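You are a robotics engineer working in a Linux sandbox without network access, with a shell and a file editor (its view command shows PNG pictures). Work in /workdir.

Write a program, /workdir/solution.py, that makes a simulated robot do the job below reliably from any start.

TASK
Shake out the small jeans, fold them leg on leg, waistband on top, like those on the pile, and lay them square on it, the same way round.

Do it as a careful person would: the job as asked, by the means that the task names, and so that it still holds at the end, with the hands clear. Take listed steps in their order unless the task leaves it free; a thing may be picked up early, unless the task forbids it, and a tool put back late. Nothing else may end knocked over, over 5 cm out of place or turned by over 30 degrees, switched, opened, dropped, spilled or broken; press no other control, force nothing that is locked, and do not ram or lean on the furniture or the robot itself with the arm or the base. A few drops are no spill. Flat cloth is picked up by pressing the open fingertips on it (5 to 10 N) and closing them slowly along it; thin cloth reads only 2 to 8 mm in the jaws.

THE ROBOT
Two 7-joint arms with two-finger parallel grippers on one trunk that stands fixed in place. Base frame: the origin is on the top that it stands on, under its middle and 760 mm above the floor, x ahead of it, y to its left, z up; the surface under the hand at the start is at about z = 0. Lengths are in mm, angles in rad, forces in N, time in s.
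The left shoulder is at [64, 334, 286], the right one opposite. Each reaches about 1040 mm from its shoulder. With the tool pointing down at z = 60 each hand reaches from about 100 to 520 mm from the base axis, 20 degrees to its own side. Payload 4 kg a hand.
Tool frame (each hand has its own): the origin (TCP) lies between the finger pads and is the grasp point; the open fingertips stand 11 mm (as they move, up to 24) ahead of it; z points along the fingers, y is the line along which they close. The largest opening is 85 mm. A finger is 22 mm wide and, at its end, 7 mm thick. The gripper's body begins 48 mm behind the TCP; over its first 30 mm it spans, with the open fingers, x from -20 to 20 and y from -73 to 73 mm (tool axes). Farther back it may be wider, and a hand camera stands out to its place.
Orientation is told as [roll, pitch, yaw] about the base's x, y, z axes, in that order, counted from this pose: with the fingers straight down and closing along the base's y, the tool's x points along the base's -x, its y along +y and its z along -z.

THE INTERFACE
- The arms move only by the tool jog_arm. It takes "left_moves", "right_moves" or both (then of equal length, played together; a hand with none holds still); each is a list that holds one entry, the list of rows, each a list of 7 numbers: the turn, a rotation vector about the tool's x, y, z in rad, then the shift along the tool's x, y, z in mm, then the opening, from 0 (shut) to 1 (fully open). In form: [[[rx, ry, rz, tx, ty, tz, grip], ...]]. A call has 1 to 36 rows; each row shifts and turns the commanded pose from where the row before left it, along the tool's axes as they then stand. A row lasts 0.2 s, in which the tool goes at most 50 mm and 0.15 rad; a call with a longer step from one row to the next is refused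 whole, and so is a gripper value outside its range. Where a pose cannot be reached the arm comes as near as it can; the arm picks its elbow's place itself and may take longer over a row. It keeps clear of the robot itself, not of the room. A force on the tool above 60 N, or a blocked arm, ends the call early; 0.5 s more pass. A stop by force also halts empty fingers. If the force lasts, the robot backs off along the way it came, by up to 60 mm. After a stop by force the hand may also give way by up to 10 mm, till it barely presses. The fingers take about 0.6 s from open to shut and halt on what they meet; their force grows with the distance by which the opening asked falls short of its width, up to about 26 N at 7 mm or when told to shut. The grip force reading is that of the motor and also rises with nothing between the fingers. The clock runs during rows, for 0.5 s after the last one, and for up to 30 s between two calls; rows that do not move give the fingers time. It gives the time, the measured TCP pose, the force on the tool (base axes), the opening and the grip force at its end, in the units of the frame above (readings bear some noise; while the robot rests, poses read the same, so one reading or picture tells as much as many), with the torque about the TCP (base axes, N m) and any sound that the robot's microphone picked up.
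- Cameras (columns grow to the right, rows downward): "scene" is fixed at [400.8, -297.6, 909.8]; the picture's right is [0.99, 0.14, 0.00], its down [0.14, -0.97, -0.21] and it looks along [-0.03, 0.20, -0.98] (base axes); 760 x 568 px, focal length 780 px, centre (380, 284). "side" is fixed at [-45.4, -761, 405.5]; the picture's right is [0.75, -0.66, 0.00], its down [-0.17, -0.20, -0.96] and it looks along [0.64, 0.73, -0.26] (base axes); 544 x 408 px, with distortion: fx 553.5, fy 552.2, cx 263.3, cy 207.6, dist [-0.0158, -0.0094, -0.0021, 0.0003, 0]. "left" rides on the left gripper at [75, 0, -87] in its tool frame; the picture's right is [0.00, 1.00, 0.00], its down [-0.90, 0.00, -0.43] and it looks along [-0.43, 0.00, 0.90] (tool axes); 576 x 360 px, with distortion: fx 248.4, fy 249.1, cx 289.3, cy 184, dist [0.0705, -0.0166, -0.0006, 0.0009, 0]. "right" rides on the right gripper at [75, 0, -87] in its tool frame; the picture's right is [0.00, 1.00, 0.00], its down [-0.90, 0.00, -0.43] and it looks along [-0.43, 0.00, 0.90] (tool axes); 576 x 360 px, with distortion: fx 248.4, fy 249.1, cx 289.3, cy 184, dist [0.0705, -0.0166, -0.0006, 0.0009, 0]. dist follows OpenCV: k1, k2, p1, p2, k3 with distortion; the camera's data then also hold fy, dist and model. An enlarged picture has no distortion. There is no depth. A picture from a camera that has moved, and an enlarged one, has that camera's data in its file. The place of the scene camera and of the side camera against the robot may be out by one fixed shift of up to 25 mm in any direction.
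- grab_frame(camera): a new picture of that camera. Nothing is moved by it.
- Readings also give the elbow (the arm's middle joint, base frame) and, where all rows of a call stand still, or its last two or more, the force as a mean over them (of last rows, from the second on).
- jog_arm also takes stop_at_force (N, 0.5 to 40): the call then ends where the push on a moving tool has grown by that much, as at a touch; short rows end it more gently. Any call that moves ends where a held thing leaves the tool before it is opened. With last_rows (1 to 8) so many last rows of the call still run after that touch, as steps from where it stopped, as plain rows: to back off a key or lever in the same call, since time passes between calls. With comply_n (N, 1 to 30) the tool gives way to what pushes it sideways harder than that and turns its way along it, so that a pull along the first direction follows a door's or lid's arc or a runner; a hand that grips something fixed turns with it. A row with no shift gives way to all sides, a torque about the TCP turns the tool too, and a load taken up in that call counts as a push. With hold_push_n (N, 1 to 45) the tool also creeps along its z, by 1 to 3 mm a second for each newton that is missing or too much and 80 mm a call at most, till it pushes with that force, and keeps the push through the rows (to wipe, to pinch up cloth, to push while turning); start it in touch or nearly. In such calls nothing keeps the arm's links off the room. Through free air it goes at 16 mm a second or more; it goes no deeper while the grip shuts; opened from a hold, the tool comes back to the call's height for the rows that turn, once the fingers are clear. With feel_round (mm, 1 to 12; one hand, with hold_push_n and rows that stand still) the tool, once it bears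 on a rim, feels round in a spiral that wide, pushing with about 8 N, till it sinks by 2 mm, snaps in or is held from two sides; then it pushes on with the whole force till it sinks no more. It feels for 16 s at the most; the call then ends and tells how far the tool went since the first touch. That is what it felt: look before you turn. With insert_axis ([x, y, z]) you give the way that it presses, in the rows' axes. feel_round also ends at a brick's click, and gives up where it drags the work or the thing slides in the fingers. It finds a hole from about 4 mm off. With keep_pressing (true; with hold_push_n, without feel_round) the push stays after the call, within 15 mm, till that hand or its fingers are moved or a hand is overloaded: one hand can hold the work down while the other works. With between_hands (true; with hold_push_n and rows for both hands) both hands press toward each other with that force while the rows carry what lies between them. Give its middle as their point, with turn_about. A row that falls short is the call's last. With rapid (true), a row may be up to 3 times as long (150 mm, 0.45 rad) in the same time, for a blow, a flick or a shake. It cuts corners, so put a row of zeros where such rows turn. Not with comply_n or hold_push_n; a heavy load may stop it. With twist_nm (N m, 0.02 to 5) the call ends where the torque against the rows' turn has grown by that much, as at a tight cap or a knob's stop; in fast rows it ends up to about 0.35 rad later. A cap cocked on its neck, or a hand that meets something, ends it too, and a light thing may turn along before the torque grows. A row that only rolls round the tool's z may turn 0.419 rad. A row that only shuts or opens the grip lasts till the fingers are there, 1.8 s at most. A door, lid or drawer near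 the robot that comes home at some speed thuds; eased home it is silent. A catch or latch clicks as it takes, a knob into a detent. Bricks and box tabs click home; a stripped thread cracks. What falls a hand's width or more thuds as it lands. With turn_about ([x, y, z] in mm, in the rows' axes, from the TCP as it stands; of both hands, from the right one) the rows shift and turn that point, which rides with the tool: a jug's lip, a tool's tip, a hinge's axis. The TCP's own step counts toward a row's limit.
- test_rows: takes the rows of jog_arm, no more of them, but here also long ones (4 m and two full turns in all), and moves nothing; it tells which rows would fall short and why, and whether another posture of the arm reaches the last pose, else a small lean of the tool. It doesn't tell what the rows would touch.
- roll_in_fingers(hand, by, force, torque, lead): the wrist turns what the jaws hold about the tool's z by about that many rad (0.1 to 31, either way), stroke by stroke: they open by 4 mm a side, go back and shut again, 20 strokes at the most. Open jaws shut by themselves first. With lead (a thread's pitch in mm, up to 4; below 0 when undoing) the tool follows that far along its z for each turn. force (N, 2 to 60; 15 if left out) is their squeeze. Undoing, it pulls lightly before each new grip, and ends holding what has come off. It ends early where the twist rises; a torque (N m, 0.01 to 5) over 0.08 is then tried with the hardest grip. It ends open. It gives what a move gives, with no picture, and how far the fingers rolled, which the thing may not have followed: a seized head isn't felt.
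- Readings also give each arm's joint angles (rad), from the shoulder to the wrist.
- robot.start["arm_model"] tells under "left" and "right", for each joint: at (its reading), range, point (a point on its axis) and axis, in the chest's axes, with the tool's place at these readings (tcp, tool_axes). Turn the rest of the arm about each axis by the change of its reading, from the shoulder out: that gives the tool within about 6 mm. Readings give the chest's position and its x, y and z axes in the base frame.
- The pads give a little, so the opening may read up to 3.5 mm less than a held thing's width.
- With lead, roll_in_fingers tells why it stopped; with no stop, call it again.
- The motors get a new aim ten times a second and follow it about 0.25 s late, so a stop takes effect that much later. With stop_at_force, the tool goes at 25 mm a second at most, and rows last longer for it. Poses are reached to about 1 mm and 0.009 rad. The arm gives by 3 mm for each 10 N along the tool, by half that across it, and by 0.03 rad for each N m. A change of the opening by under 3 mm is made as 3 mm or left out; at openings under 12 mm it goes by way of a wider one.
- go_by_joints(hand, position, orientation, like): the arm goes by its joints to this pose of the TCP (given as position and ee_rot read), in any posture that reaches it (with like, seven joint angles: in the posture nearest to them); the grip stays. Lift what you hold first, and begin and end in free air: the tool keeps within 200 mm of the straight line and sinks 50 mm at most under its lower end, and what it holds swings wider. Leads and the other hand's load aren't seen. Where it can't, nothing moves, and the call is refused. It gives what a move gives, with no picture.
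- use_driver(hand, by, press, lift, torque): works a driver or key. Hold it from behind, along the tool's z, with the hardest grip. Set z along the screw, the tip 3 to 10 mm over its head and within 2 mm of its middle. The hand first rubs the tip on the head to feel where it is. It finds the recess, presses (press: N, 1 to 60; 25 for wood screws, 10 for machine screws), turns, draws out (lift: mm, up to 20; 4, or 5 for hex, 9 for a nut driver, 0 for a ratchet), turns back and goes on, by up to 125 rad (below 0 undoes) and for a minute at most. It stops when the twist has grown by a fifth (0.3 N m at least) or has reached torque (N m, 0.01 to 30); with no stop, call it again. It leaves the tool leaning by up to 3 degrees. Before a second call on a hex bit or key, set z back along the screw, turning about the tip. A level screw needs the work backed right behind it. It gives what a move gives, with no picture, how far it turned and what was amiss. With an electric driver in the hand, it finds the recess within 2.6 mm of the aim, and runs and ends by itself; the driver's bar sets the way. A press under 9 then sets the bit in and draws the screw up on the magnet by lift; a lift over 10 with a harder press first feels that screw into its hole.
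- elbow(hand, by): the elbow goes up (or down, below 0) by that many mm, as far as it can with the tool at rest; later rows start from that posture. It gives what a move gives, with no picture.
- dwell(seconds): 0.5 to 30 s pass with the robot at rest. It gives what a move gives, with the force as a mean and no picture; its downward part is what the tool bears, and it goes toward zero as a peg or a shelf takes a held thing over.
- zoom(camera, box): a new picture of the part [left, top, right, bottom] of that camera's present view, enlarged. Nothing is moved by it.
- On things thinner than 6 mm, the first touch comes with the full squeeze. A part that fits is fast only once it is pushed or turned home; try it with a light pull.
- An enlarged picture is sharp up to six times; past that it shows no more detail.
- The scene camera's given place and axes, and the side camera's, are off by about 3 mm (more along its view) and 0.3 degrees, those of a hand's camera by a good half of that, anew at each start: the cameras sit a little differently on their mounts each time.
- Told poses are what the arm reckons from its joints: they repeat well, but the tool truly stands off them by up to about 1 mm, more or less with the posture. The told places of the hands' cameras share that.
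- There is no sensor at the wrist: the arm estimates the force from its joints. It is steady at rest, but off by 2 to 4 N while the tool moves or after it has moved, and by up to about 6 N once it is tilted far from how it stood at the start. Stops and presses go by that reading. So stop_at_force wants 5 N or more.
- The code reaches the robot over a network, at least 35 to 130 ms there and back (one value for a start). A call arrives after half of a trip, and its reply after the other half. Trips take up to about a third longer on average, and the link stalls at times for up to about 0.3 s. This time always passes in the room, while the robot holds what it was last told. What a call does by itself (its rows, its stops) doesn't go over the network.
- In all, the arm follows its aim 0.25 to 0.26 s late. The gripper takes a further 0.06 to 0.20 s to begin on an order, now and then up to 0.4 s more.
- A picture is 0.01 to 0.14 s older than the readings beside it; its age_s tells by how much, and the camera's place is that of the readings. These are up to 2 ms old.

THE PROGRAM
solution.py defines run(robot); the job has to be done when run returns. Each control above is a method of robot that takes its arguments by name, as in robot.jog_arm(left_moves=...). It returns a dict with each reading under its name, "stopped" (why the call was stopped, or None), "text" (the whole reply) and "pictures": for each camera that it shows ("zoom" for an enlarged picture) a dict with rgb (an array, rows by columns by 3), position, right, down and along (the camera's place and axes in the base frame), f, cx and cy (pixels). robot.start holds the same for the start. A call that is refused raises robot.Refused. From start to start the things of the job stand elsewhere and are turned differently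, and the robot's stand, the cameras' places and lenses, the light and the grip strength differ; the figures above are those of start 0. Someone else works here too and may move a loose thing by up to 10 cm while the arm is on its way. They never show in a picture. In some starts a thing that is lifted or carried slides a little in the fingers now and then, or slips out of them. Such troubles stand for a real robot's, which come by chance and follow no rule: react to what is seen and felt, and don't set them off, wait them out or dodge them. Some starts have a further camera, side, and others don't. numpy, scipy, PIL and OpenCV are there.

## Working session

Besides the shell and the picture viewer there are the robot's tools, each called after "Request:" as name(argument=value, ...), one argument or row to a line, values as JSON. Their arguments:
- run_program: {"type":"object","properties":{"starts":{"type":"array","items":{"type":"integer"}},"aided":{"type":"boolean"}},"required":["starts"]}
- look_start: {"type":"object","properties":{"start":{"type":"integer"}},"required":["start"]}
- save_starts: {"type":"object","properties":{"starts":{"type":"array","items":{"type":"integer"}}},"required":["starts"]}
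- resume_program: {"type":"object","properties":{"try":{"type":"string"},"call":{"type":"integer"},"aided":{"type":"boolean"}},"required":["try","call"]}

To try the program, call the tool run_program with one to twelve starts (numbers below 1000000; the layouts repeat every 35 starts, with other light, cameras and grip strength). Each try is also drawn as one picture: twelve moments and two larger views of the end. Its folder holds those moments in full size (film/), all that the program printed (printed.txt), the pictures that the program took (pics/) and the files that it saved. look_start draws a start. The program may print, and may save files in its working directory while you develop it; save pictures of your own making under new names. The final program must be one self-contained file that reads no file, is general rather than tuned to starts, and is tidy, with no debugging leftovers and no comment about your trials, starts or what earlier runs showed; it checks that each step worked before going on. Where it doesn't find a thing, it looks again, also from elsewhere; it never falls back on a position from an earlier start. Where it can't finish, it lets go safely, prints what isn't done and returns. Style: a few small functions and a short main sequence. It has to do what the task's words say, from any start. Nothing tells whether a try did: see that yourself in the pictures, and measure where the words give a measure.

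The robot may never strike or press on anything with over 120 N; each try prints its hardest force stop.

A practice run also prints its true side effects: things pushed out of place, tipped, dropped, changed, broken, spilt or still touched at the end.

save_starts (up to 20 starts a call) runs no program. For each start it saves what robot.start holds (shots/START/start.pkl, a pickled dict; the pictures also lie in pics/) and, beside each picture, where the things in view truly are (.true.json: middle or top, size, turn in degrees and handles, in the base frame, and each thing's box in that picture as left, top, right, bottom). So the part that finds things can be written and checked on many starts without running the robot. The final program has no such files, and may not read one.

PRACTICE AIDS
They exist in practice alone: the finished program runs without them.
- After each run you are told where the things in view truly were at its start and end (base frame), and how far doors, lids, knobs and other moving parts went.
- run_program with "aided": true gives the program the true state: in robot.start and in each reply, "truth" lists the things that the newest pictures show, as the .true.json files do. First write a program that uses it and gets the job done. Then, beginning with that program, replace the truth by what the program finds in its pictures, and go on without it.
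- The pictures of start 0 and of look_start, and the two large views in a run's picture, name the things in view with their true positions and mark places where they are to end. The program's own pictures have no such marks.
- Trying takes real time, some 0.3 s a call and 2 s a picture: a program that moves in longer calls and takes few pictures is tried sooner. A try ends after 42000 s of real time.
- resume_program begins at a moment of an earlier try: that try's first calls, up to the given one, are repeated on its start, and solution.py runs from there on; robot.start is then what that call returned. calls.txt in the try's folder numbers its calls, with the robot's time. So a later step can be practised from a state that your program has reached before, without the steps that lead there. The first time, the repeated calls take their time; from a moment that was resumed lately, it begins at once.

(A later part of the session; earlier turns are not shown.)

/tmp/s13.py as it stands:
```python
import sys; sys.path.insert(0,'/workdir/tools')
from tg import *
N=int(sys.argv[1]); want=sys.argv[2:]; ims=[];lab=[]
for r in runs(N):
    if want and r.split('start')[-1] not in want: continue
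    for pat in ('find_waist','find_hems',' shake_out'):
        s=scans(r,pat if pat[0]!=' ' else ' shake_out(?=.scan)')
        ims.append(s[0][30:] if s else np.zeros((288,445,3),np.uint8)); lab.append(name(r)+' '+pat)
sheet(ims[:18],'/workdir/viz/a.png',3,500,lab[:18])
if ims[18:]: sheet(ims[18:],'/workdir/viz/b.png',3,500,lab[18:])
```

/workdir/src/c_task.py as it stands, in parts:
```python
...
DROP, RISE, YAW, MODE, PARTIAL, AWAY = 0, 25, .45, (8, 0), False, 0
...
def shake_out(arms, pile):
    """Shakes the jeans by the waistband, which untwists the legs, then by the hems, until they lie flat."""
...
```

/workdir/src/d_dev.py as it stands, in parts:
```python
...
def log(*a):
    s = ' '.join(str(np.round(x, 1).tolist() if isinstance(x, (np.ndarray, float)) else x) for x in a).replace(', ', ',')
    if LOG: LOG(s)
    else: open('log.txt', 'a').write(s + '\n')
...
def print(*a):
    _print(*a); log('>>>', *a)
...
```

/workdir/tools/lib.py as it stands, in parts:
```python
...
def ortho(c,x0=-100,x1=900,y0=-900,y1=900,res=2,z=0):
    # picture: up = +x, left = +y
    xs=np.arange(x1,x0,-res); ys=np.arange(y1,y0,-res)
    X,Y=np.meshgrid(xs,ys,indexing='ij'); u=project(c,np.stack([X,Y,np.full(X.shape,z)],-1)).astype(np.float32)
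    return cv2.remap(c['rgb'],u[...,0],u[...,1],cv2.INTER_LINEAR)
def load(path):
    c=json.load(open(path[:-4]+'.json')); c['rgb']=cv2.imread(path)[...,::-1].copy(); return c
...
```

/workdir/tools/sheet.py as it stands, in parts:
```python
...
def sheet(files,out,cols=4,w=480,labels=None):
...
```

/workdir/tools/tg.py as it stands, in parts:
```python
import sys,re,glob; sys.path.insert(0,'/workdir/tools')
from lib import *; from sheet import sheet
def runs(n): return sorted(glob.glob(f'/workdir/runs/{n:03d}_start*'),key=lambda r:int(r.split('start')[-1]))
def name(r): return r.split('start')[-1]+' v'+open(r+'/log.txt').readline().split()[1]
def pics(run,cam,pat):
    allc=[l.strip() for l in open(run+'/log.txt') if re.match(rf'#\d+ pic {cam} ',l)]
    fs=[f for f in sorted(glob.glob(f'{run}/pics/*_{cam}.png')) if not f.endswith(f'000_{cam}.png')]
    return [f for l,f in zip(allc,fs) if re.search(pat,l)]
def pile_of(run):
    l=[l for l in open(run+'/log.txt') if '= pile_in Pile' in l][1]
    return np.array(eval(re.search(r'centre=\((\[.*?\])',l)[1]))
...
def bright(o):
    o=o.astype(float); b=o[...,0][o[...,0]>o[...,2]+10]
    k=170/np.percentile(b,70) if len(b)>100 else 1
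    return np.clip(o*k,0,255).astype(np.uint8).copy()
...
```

View /workdir/viz/a.png

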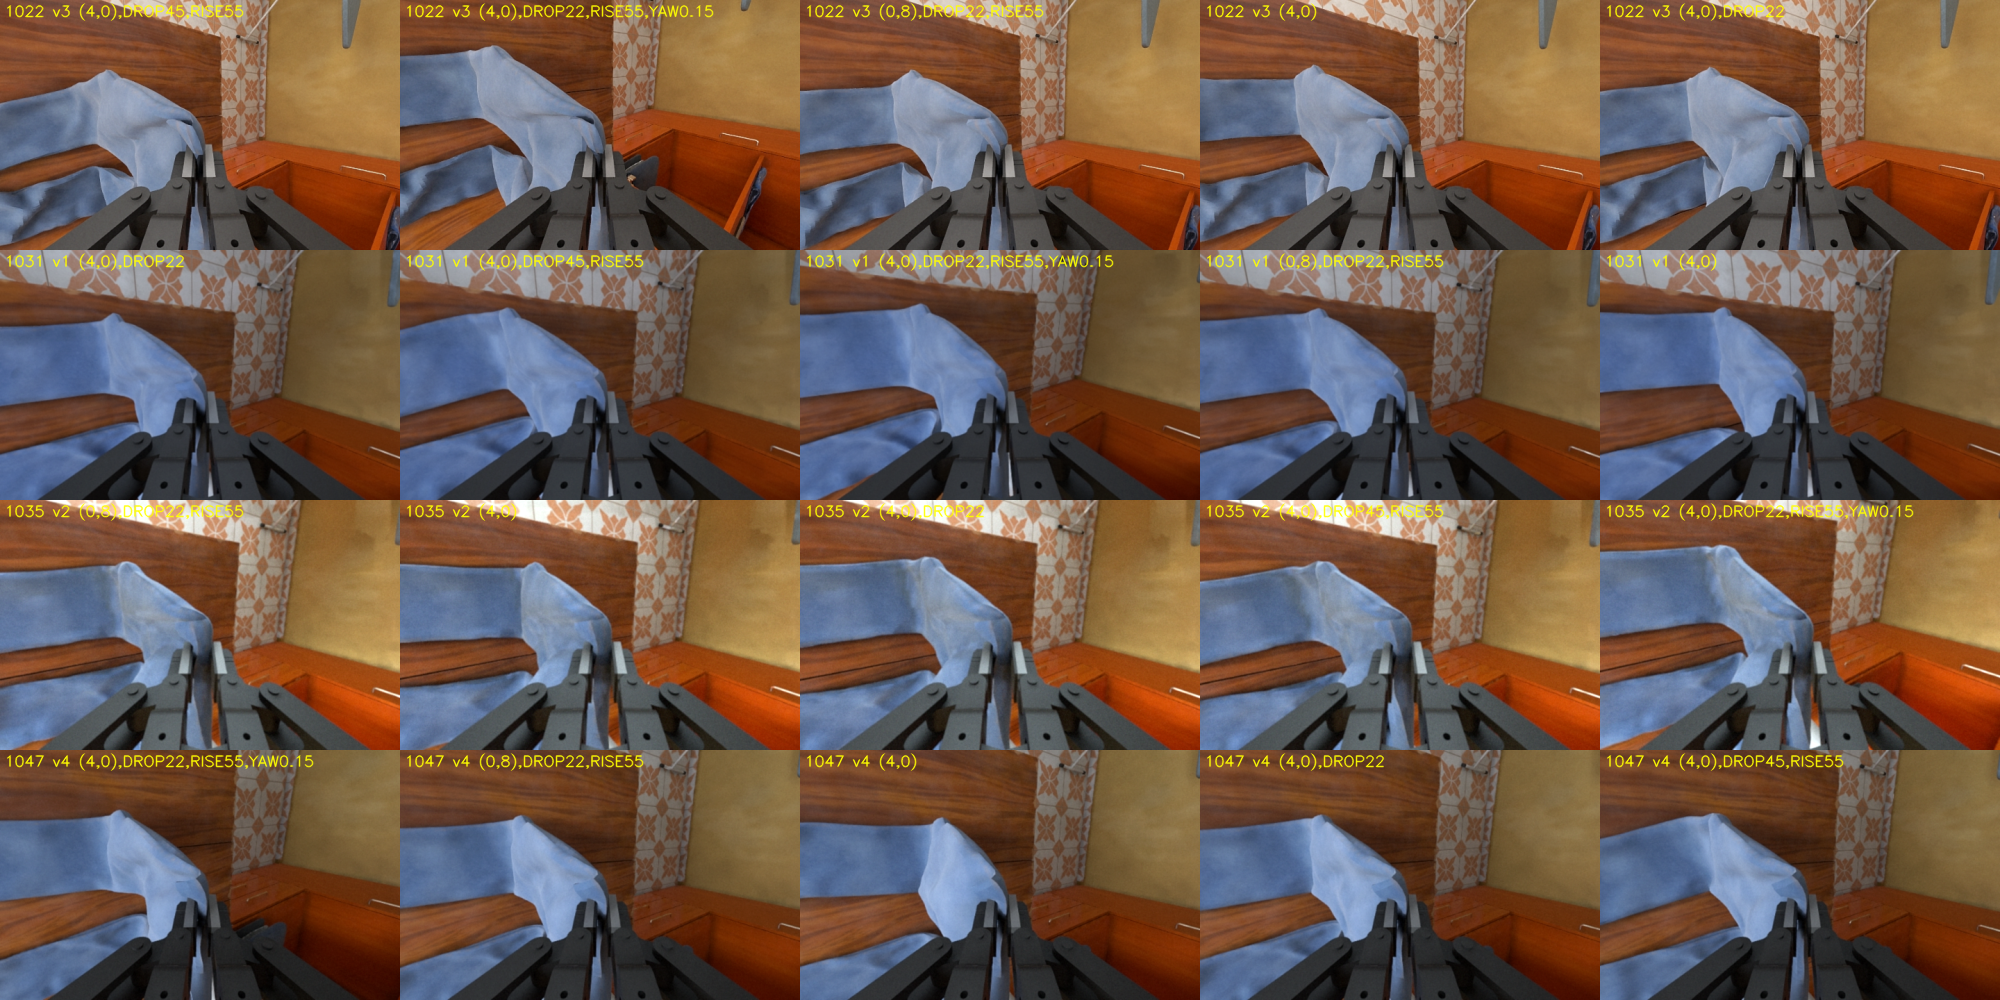

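View /workdir/viz/b.png

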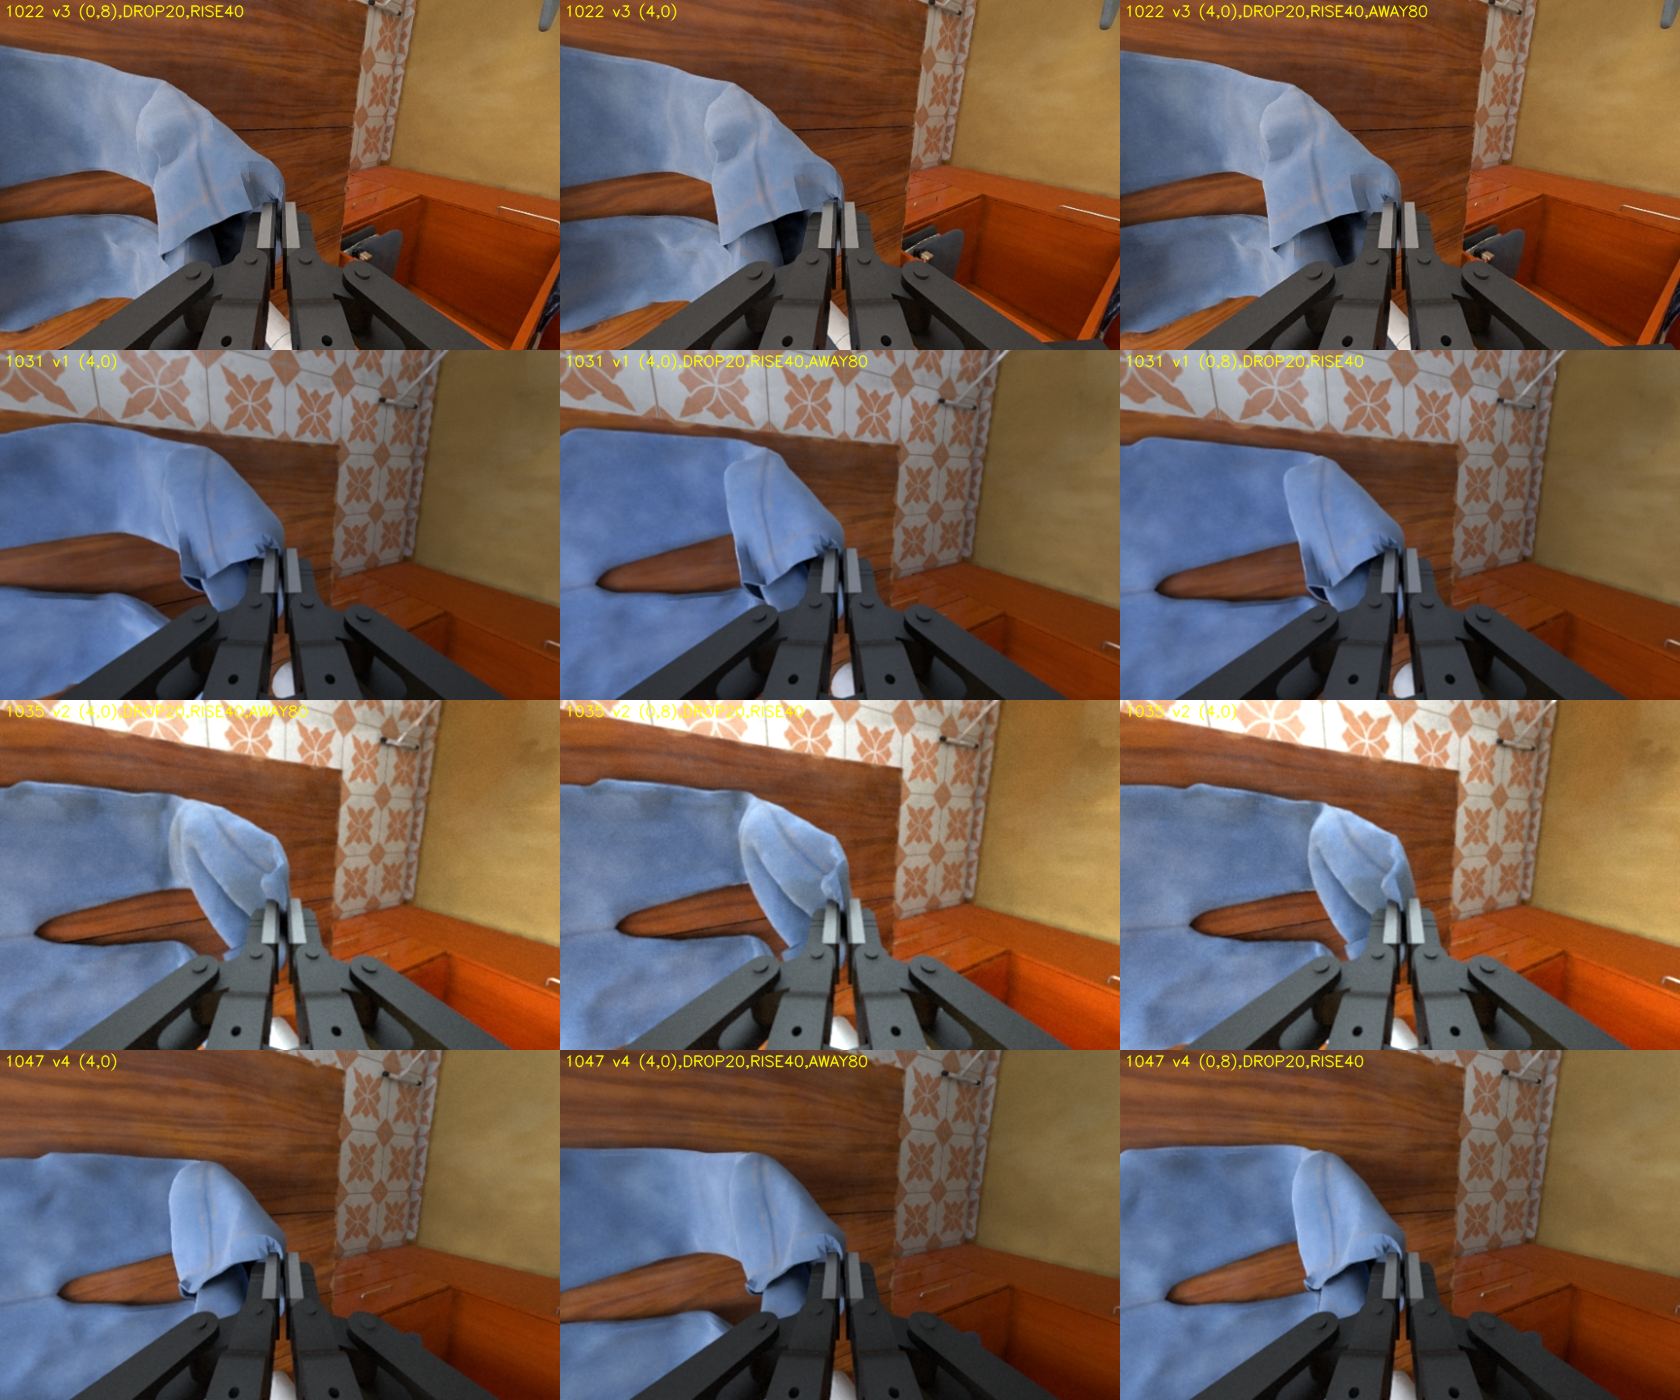

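```bash
cd /workdir; cat > /tmp/s42.py <<'E'
import sys; sys.path.insert(0,'/workdir/tools')
from tg import *
N=17; lay=sys.argv[1]; cam='scene'; ims=[];lab=[]
for r in runs(N):
    L=open(r+'/log.txt').read().split('\n'); cur=None; fs=pics(r,cam,'laid'); k=0; c=pile_of(r)
    for i,l in enumerate(L):
        if l.startswith('sample'): cur=l
        if re.match(rf'#\d+ pic {cam} laid',l):
            if cur.split()[1]==lay:
                o=ortho(load(fs[k]),180,640,c[1]-520,c[1]-20,1.2,5)
                ims.append(bright(o[...,::-1])); lab.append(name(r)+' '+re.sub(r"[' {}]|MODE|:",'',cur[9:]))
            k+=1
print(len(ims))
sheet(ims,'/workdir/viz/'+sys.argv[2]+'.png',int(sys.argv[3]),int(sys.argv[4]),lab)
E
python3 /tmp/s42.py 2 a 5 390; python3 /tmp/s42.py 3 b 3 420
```

```text
20
12
```

View /workdir/viz/a.png

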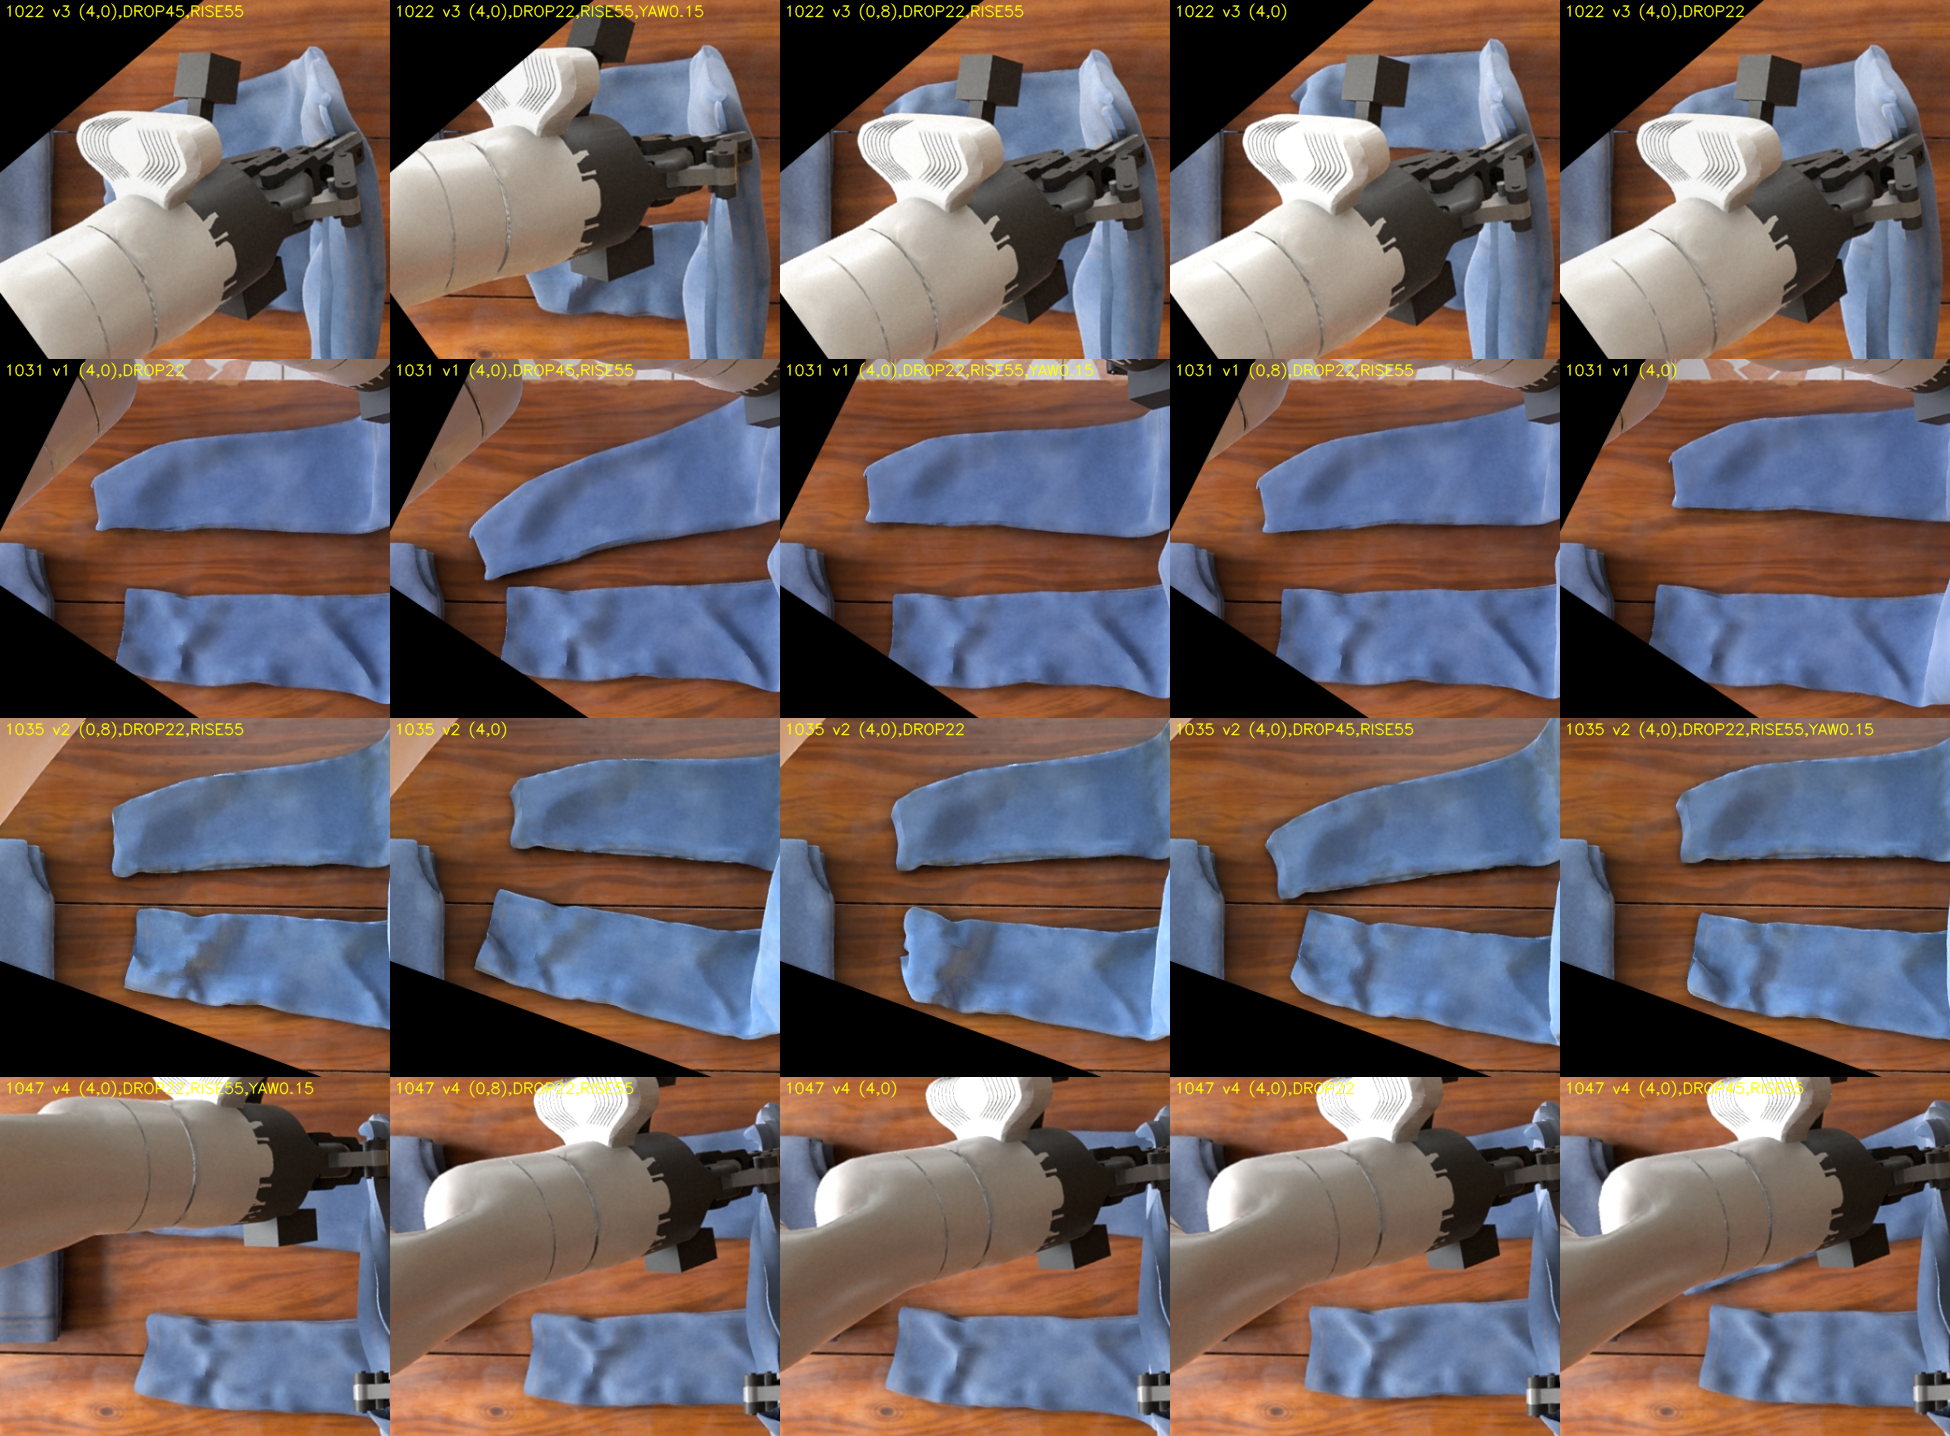

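View /workdir/viz/b.png

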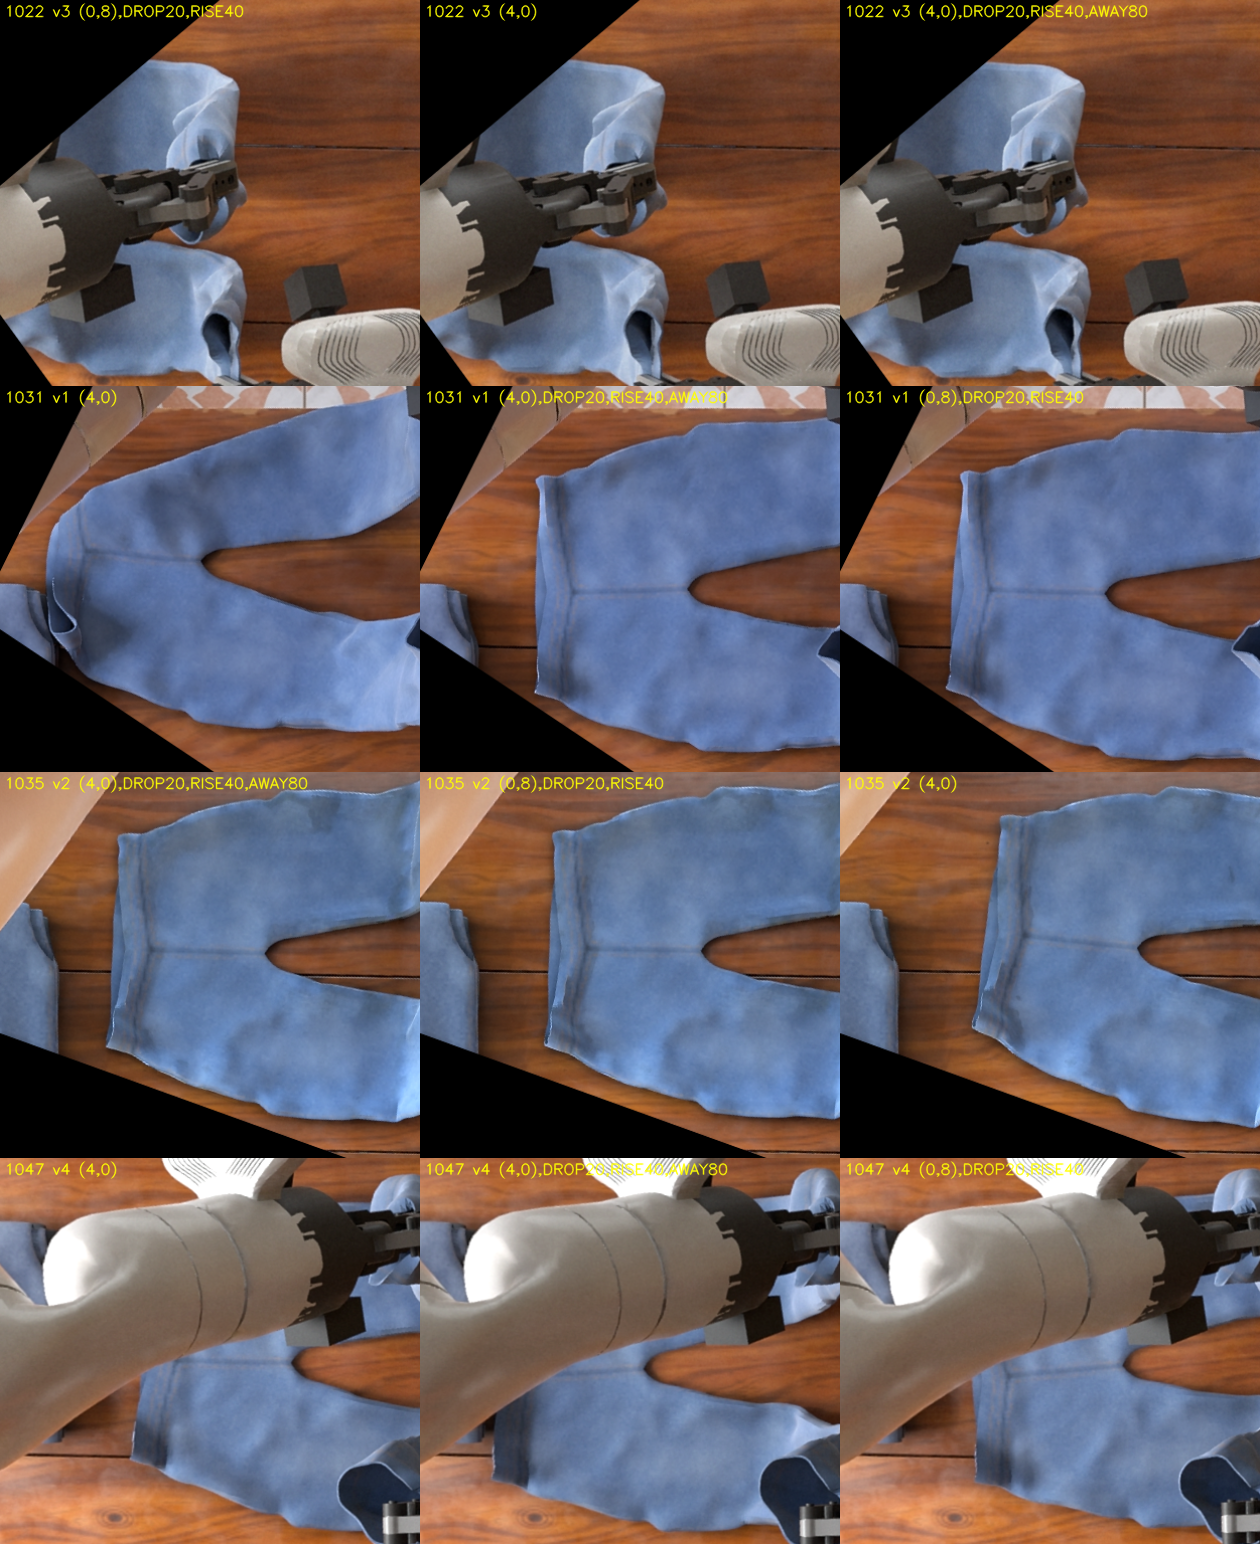

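```bash
cd /workdir; python3 /tmp/s13.py 17; cat > /tmp/s43.py <<'E'
import sys; sys.path.insert(0,'/workdir/tools')
from tg import *
ims=[];lab=[]
for r in runs(17):
    if not r.endswith(('1047','1031')): continue
    for cam,pat in (('left',' U$'),('right','hems$'),('right','held'),('right','ironed'),('right','pressed'),('right','final'),('scene','final'),('side','final')):
        for f in pics(r,cam,pat):
            ims.append(cv2.imread(f)); lab.append(name(r)+' '+cam+' '+pat)
sheet(ims,'/workdir/viz/b.png',4,490,lab)
E
python3 /tmp/s43.py
```

```text
(no output)
```

View /workdir/viz/a.png

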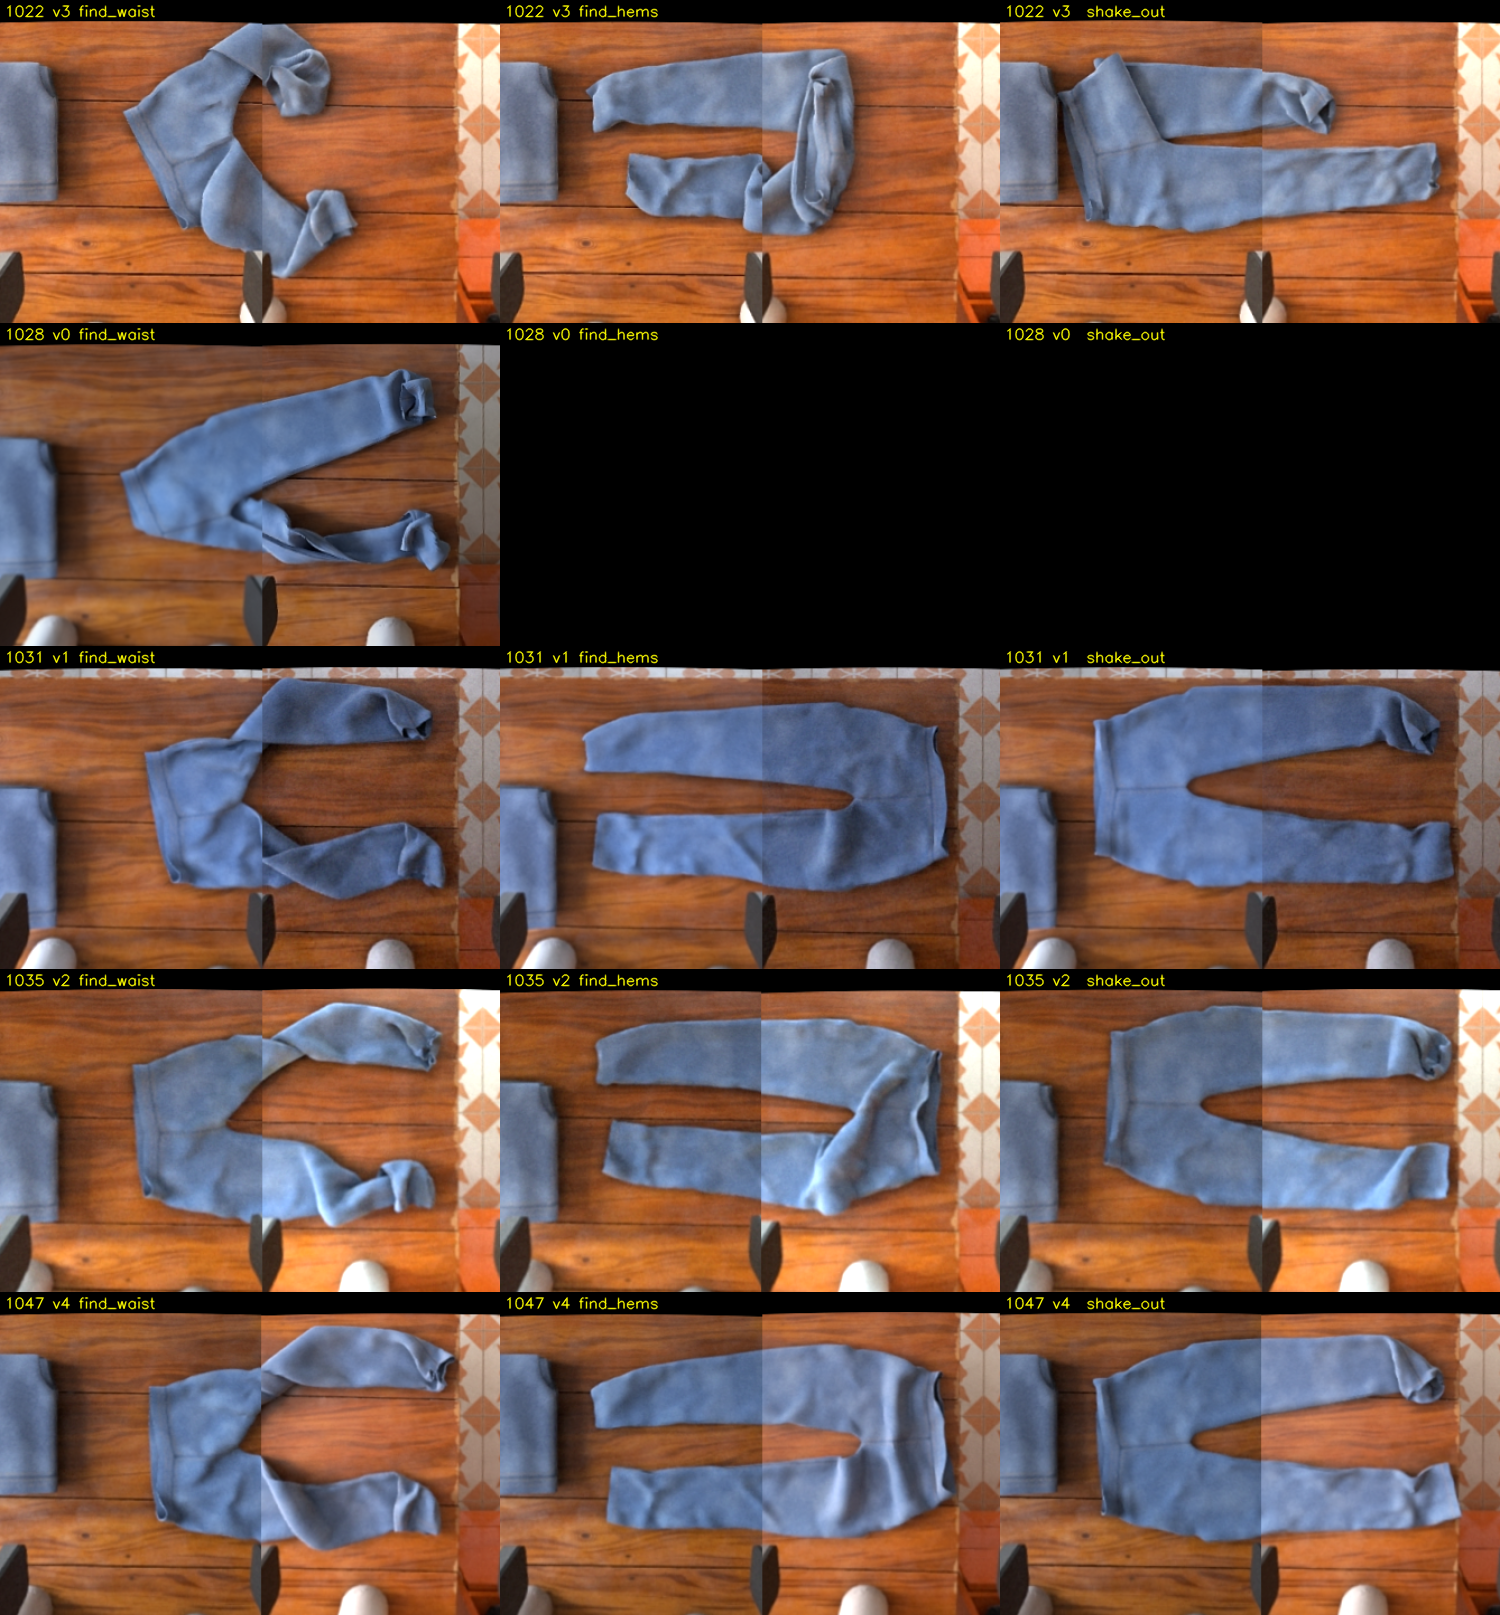

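View /workdir/viz/b.png

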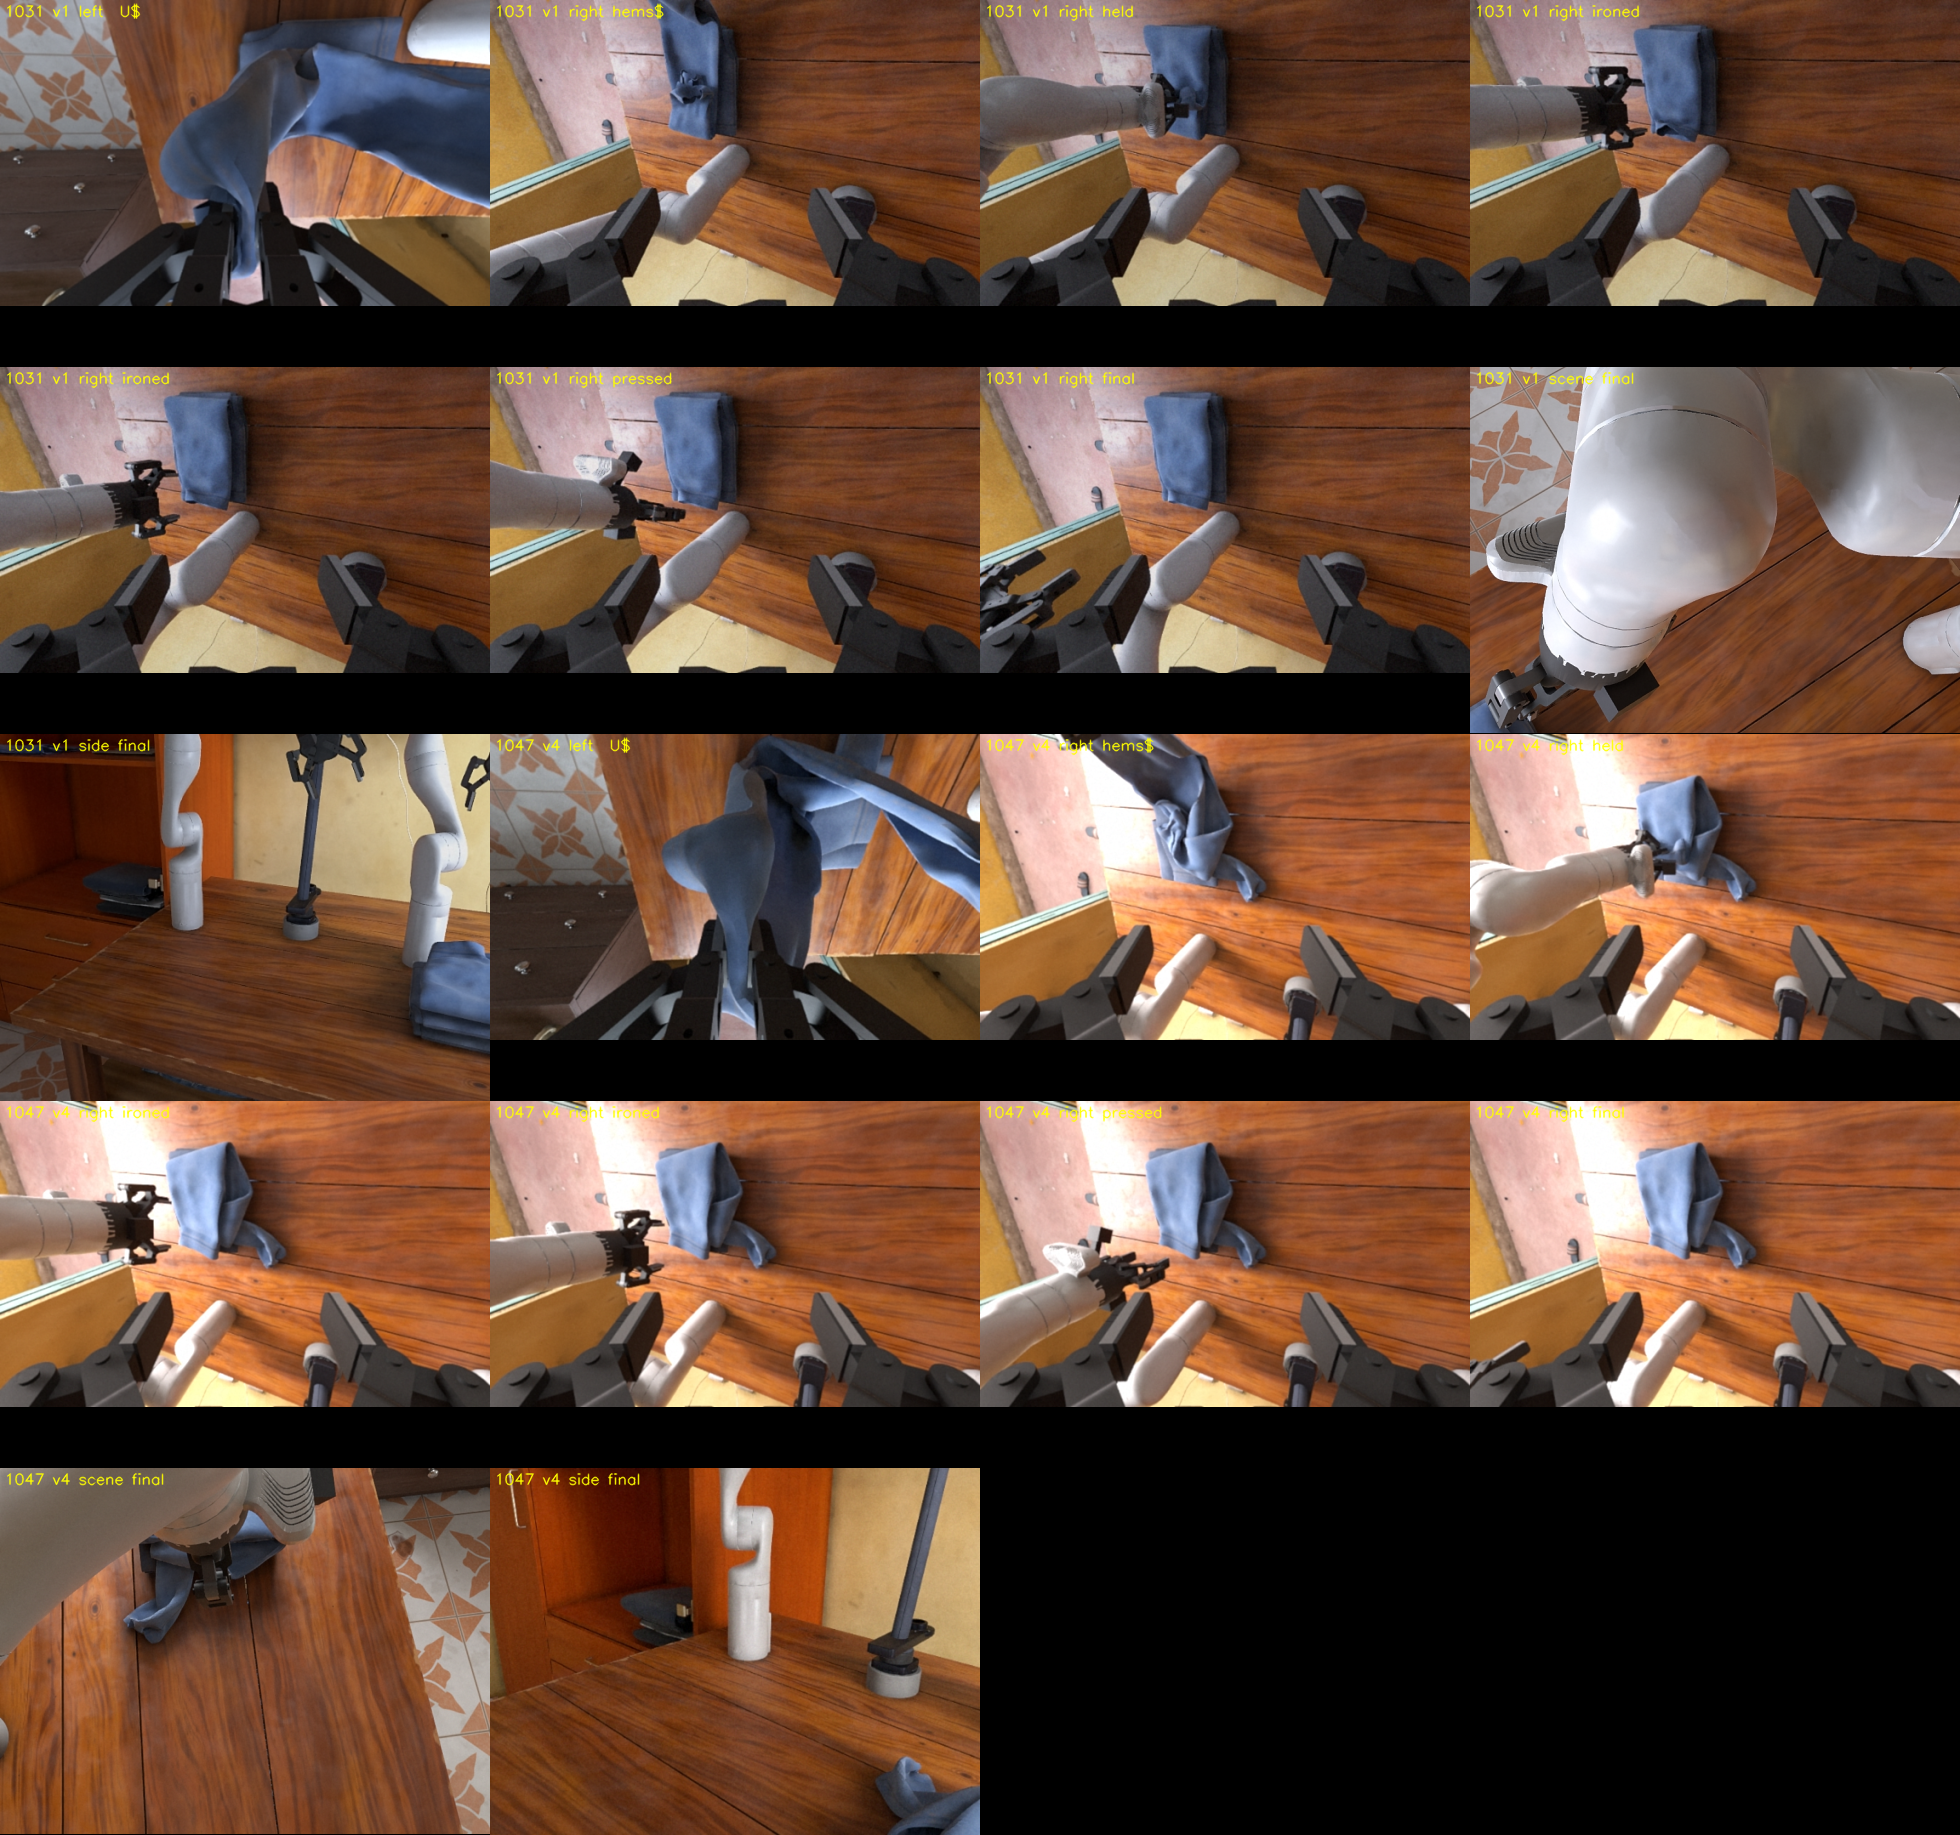

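```bash
cd /workdir; cat > /tmp/s44.py <<'E'
import sys; sys.path.insert(0,'/workdir/tools')
from tg import *
ims=[];lab=[]
for N in map(int,sys.argv[1:]):
  for r in runs(N):
    c=pile_of(r)
    a=pics(r,'left','find_hems.*scan'); b=pics(r,'right',' shake_out(?=.scan)')
    for k,(fa,fb) in enumerate(zip(a,b)):
        oa=ortho(load(fa),200,600,c[1]-380,c[1]-80,1.4,5); ob=ortho(load(fb),200,600,c[1]-900,c[1]-600,1.4,5)
        ims.append(np.hstack([bright(oa[...,::-1]),bright(ob[...,::-1])])); lab.append(f'{N} '+name(r)+f' #{k}')
print(len(ims))
sheet(ims,'/workdir/viz/a.png',4,430,lab)
E
python3 /tmp/s44.py 15 16 17
```

```text
28
```

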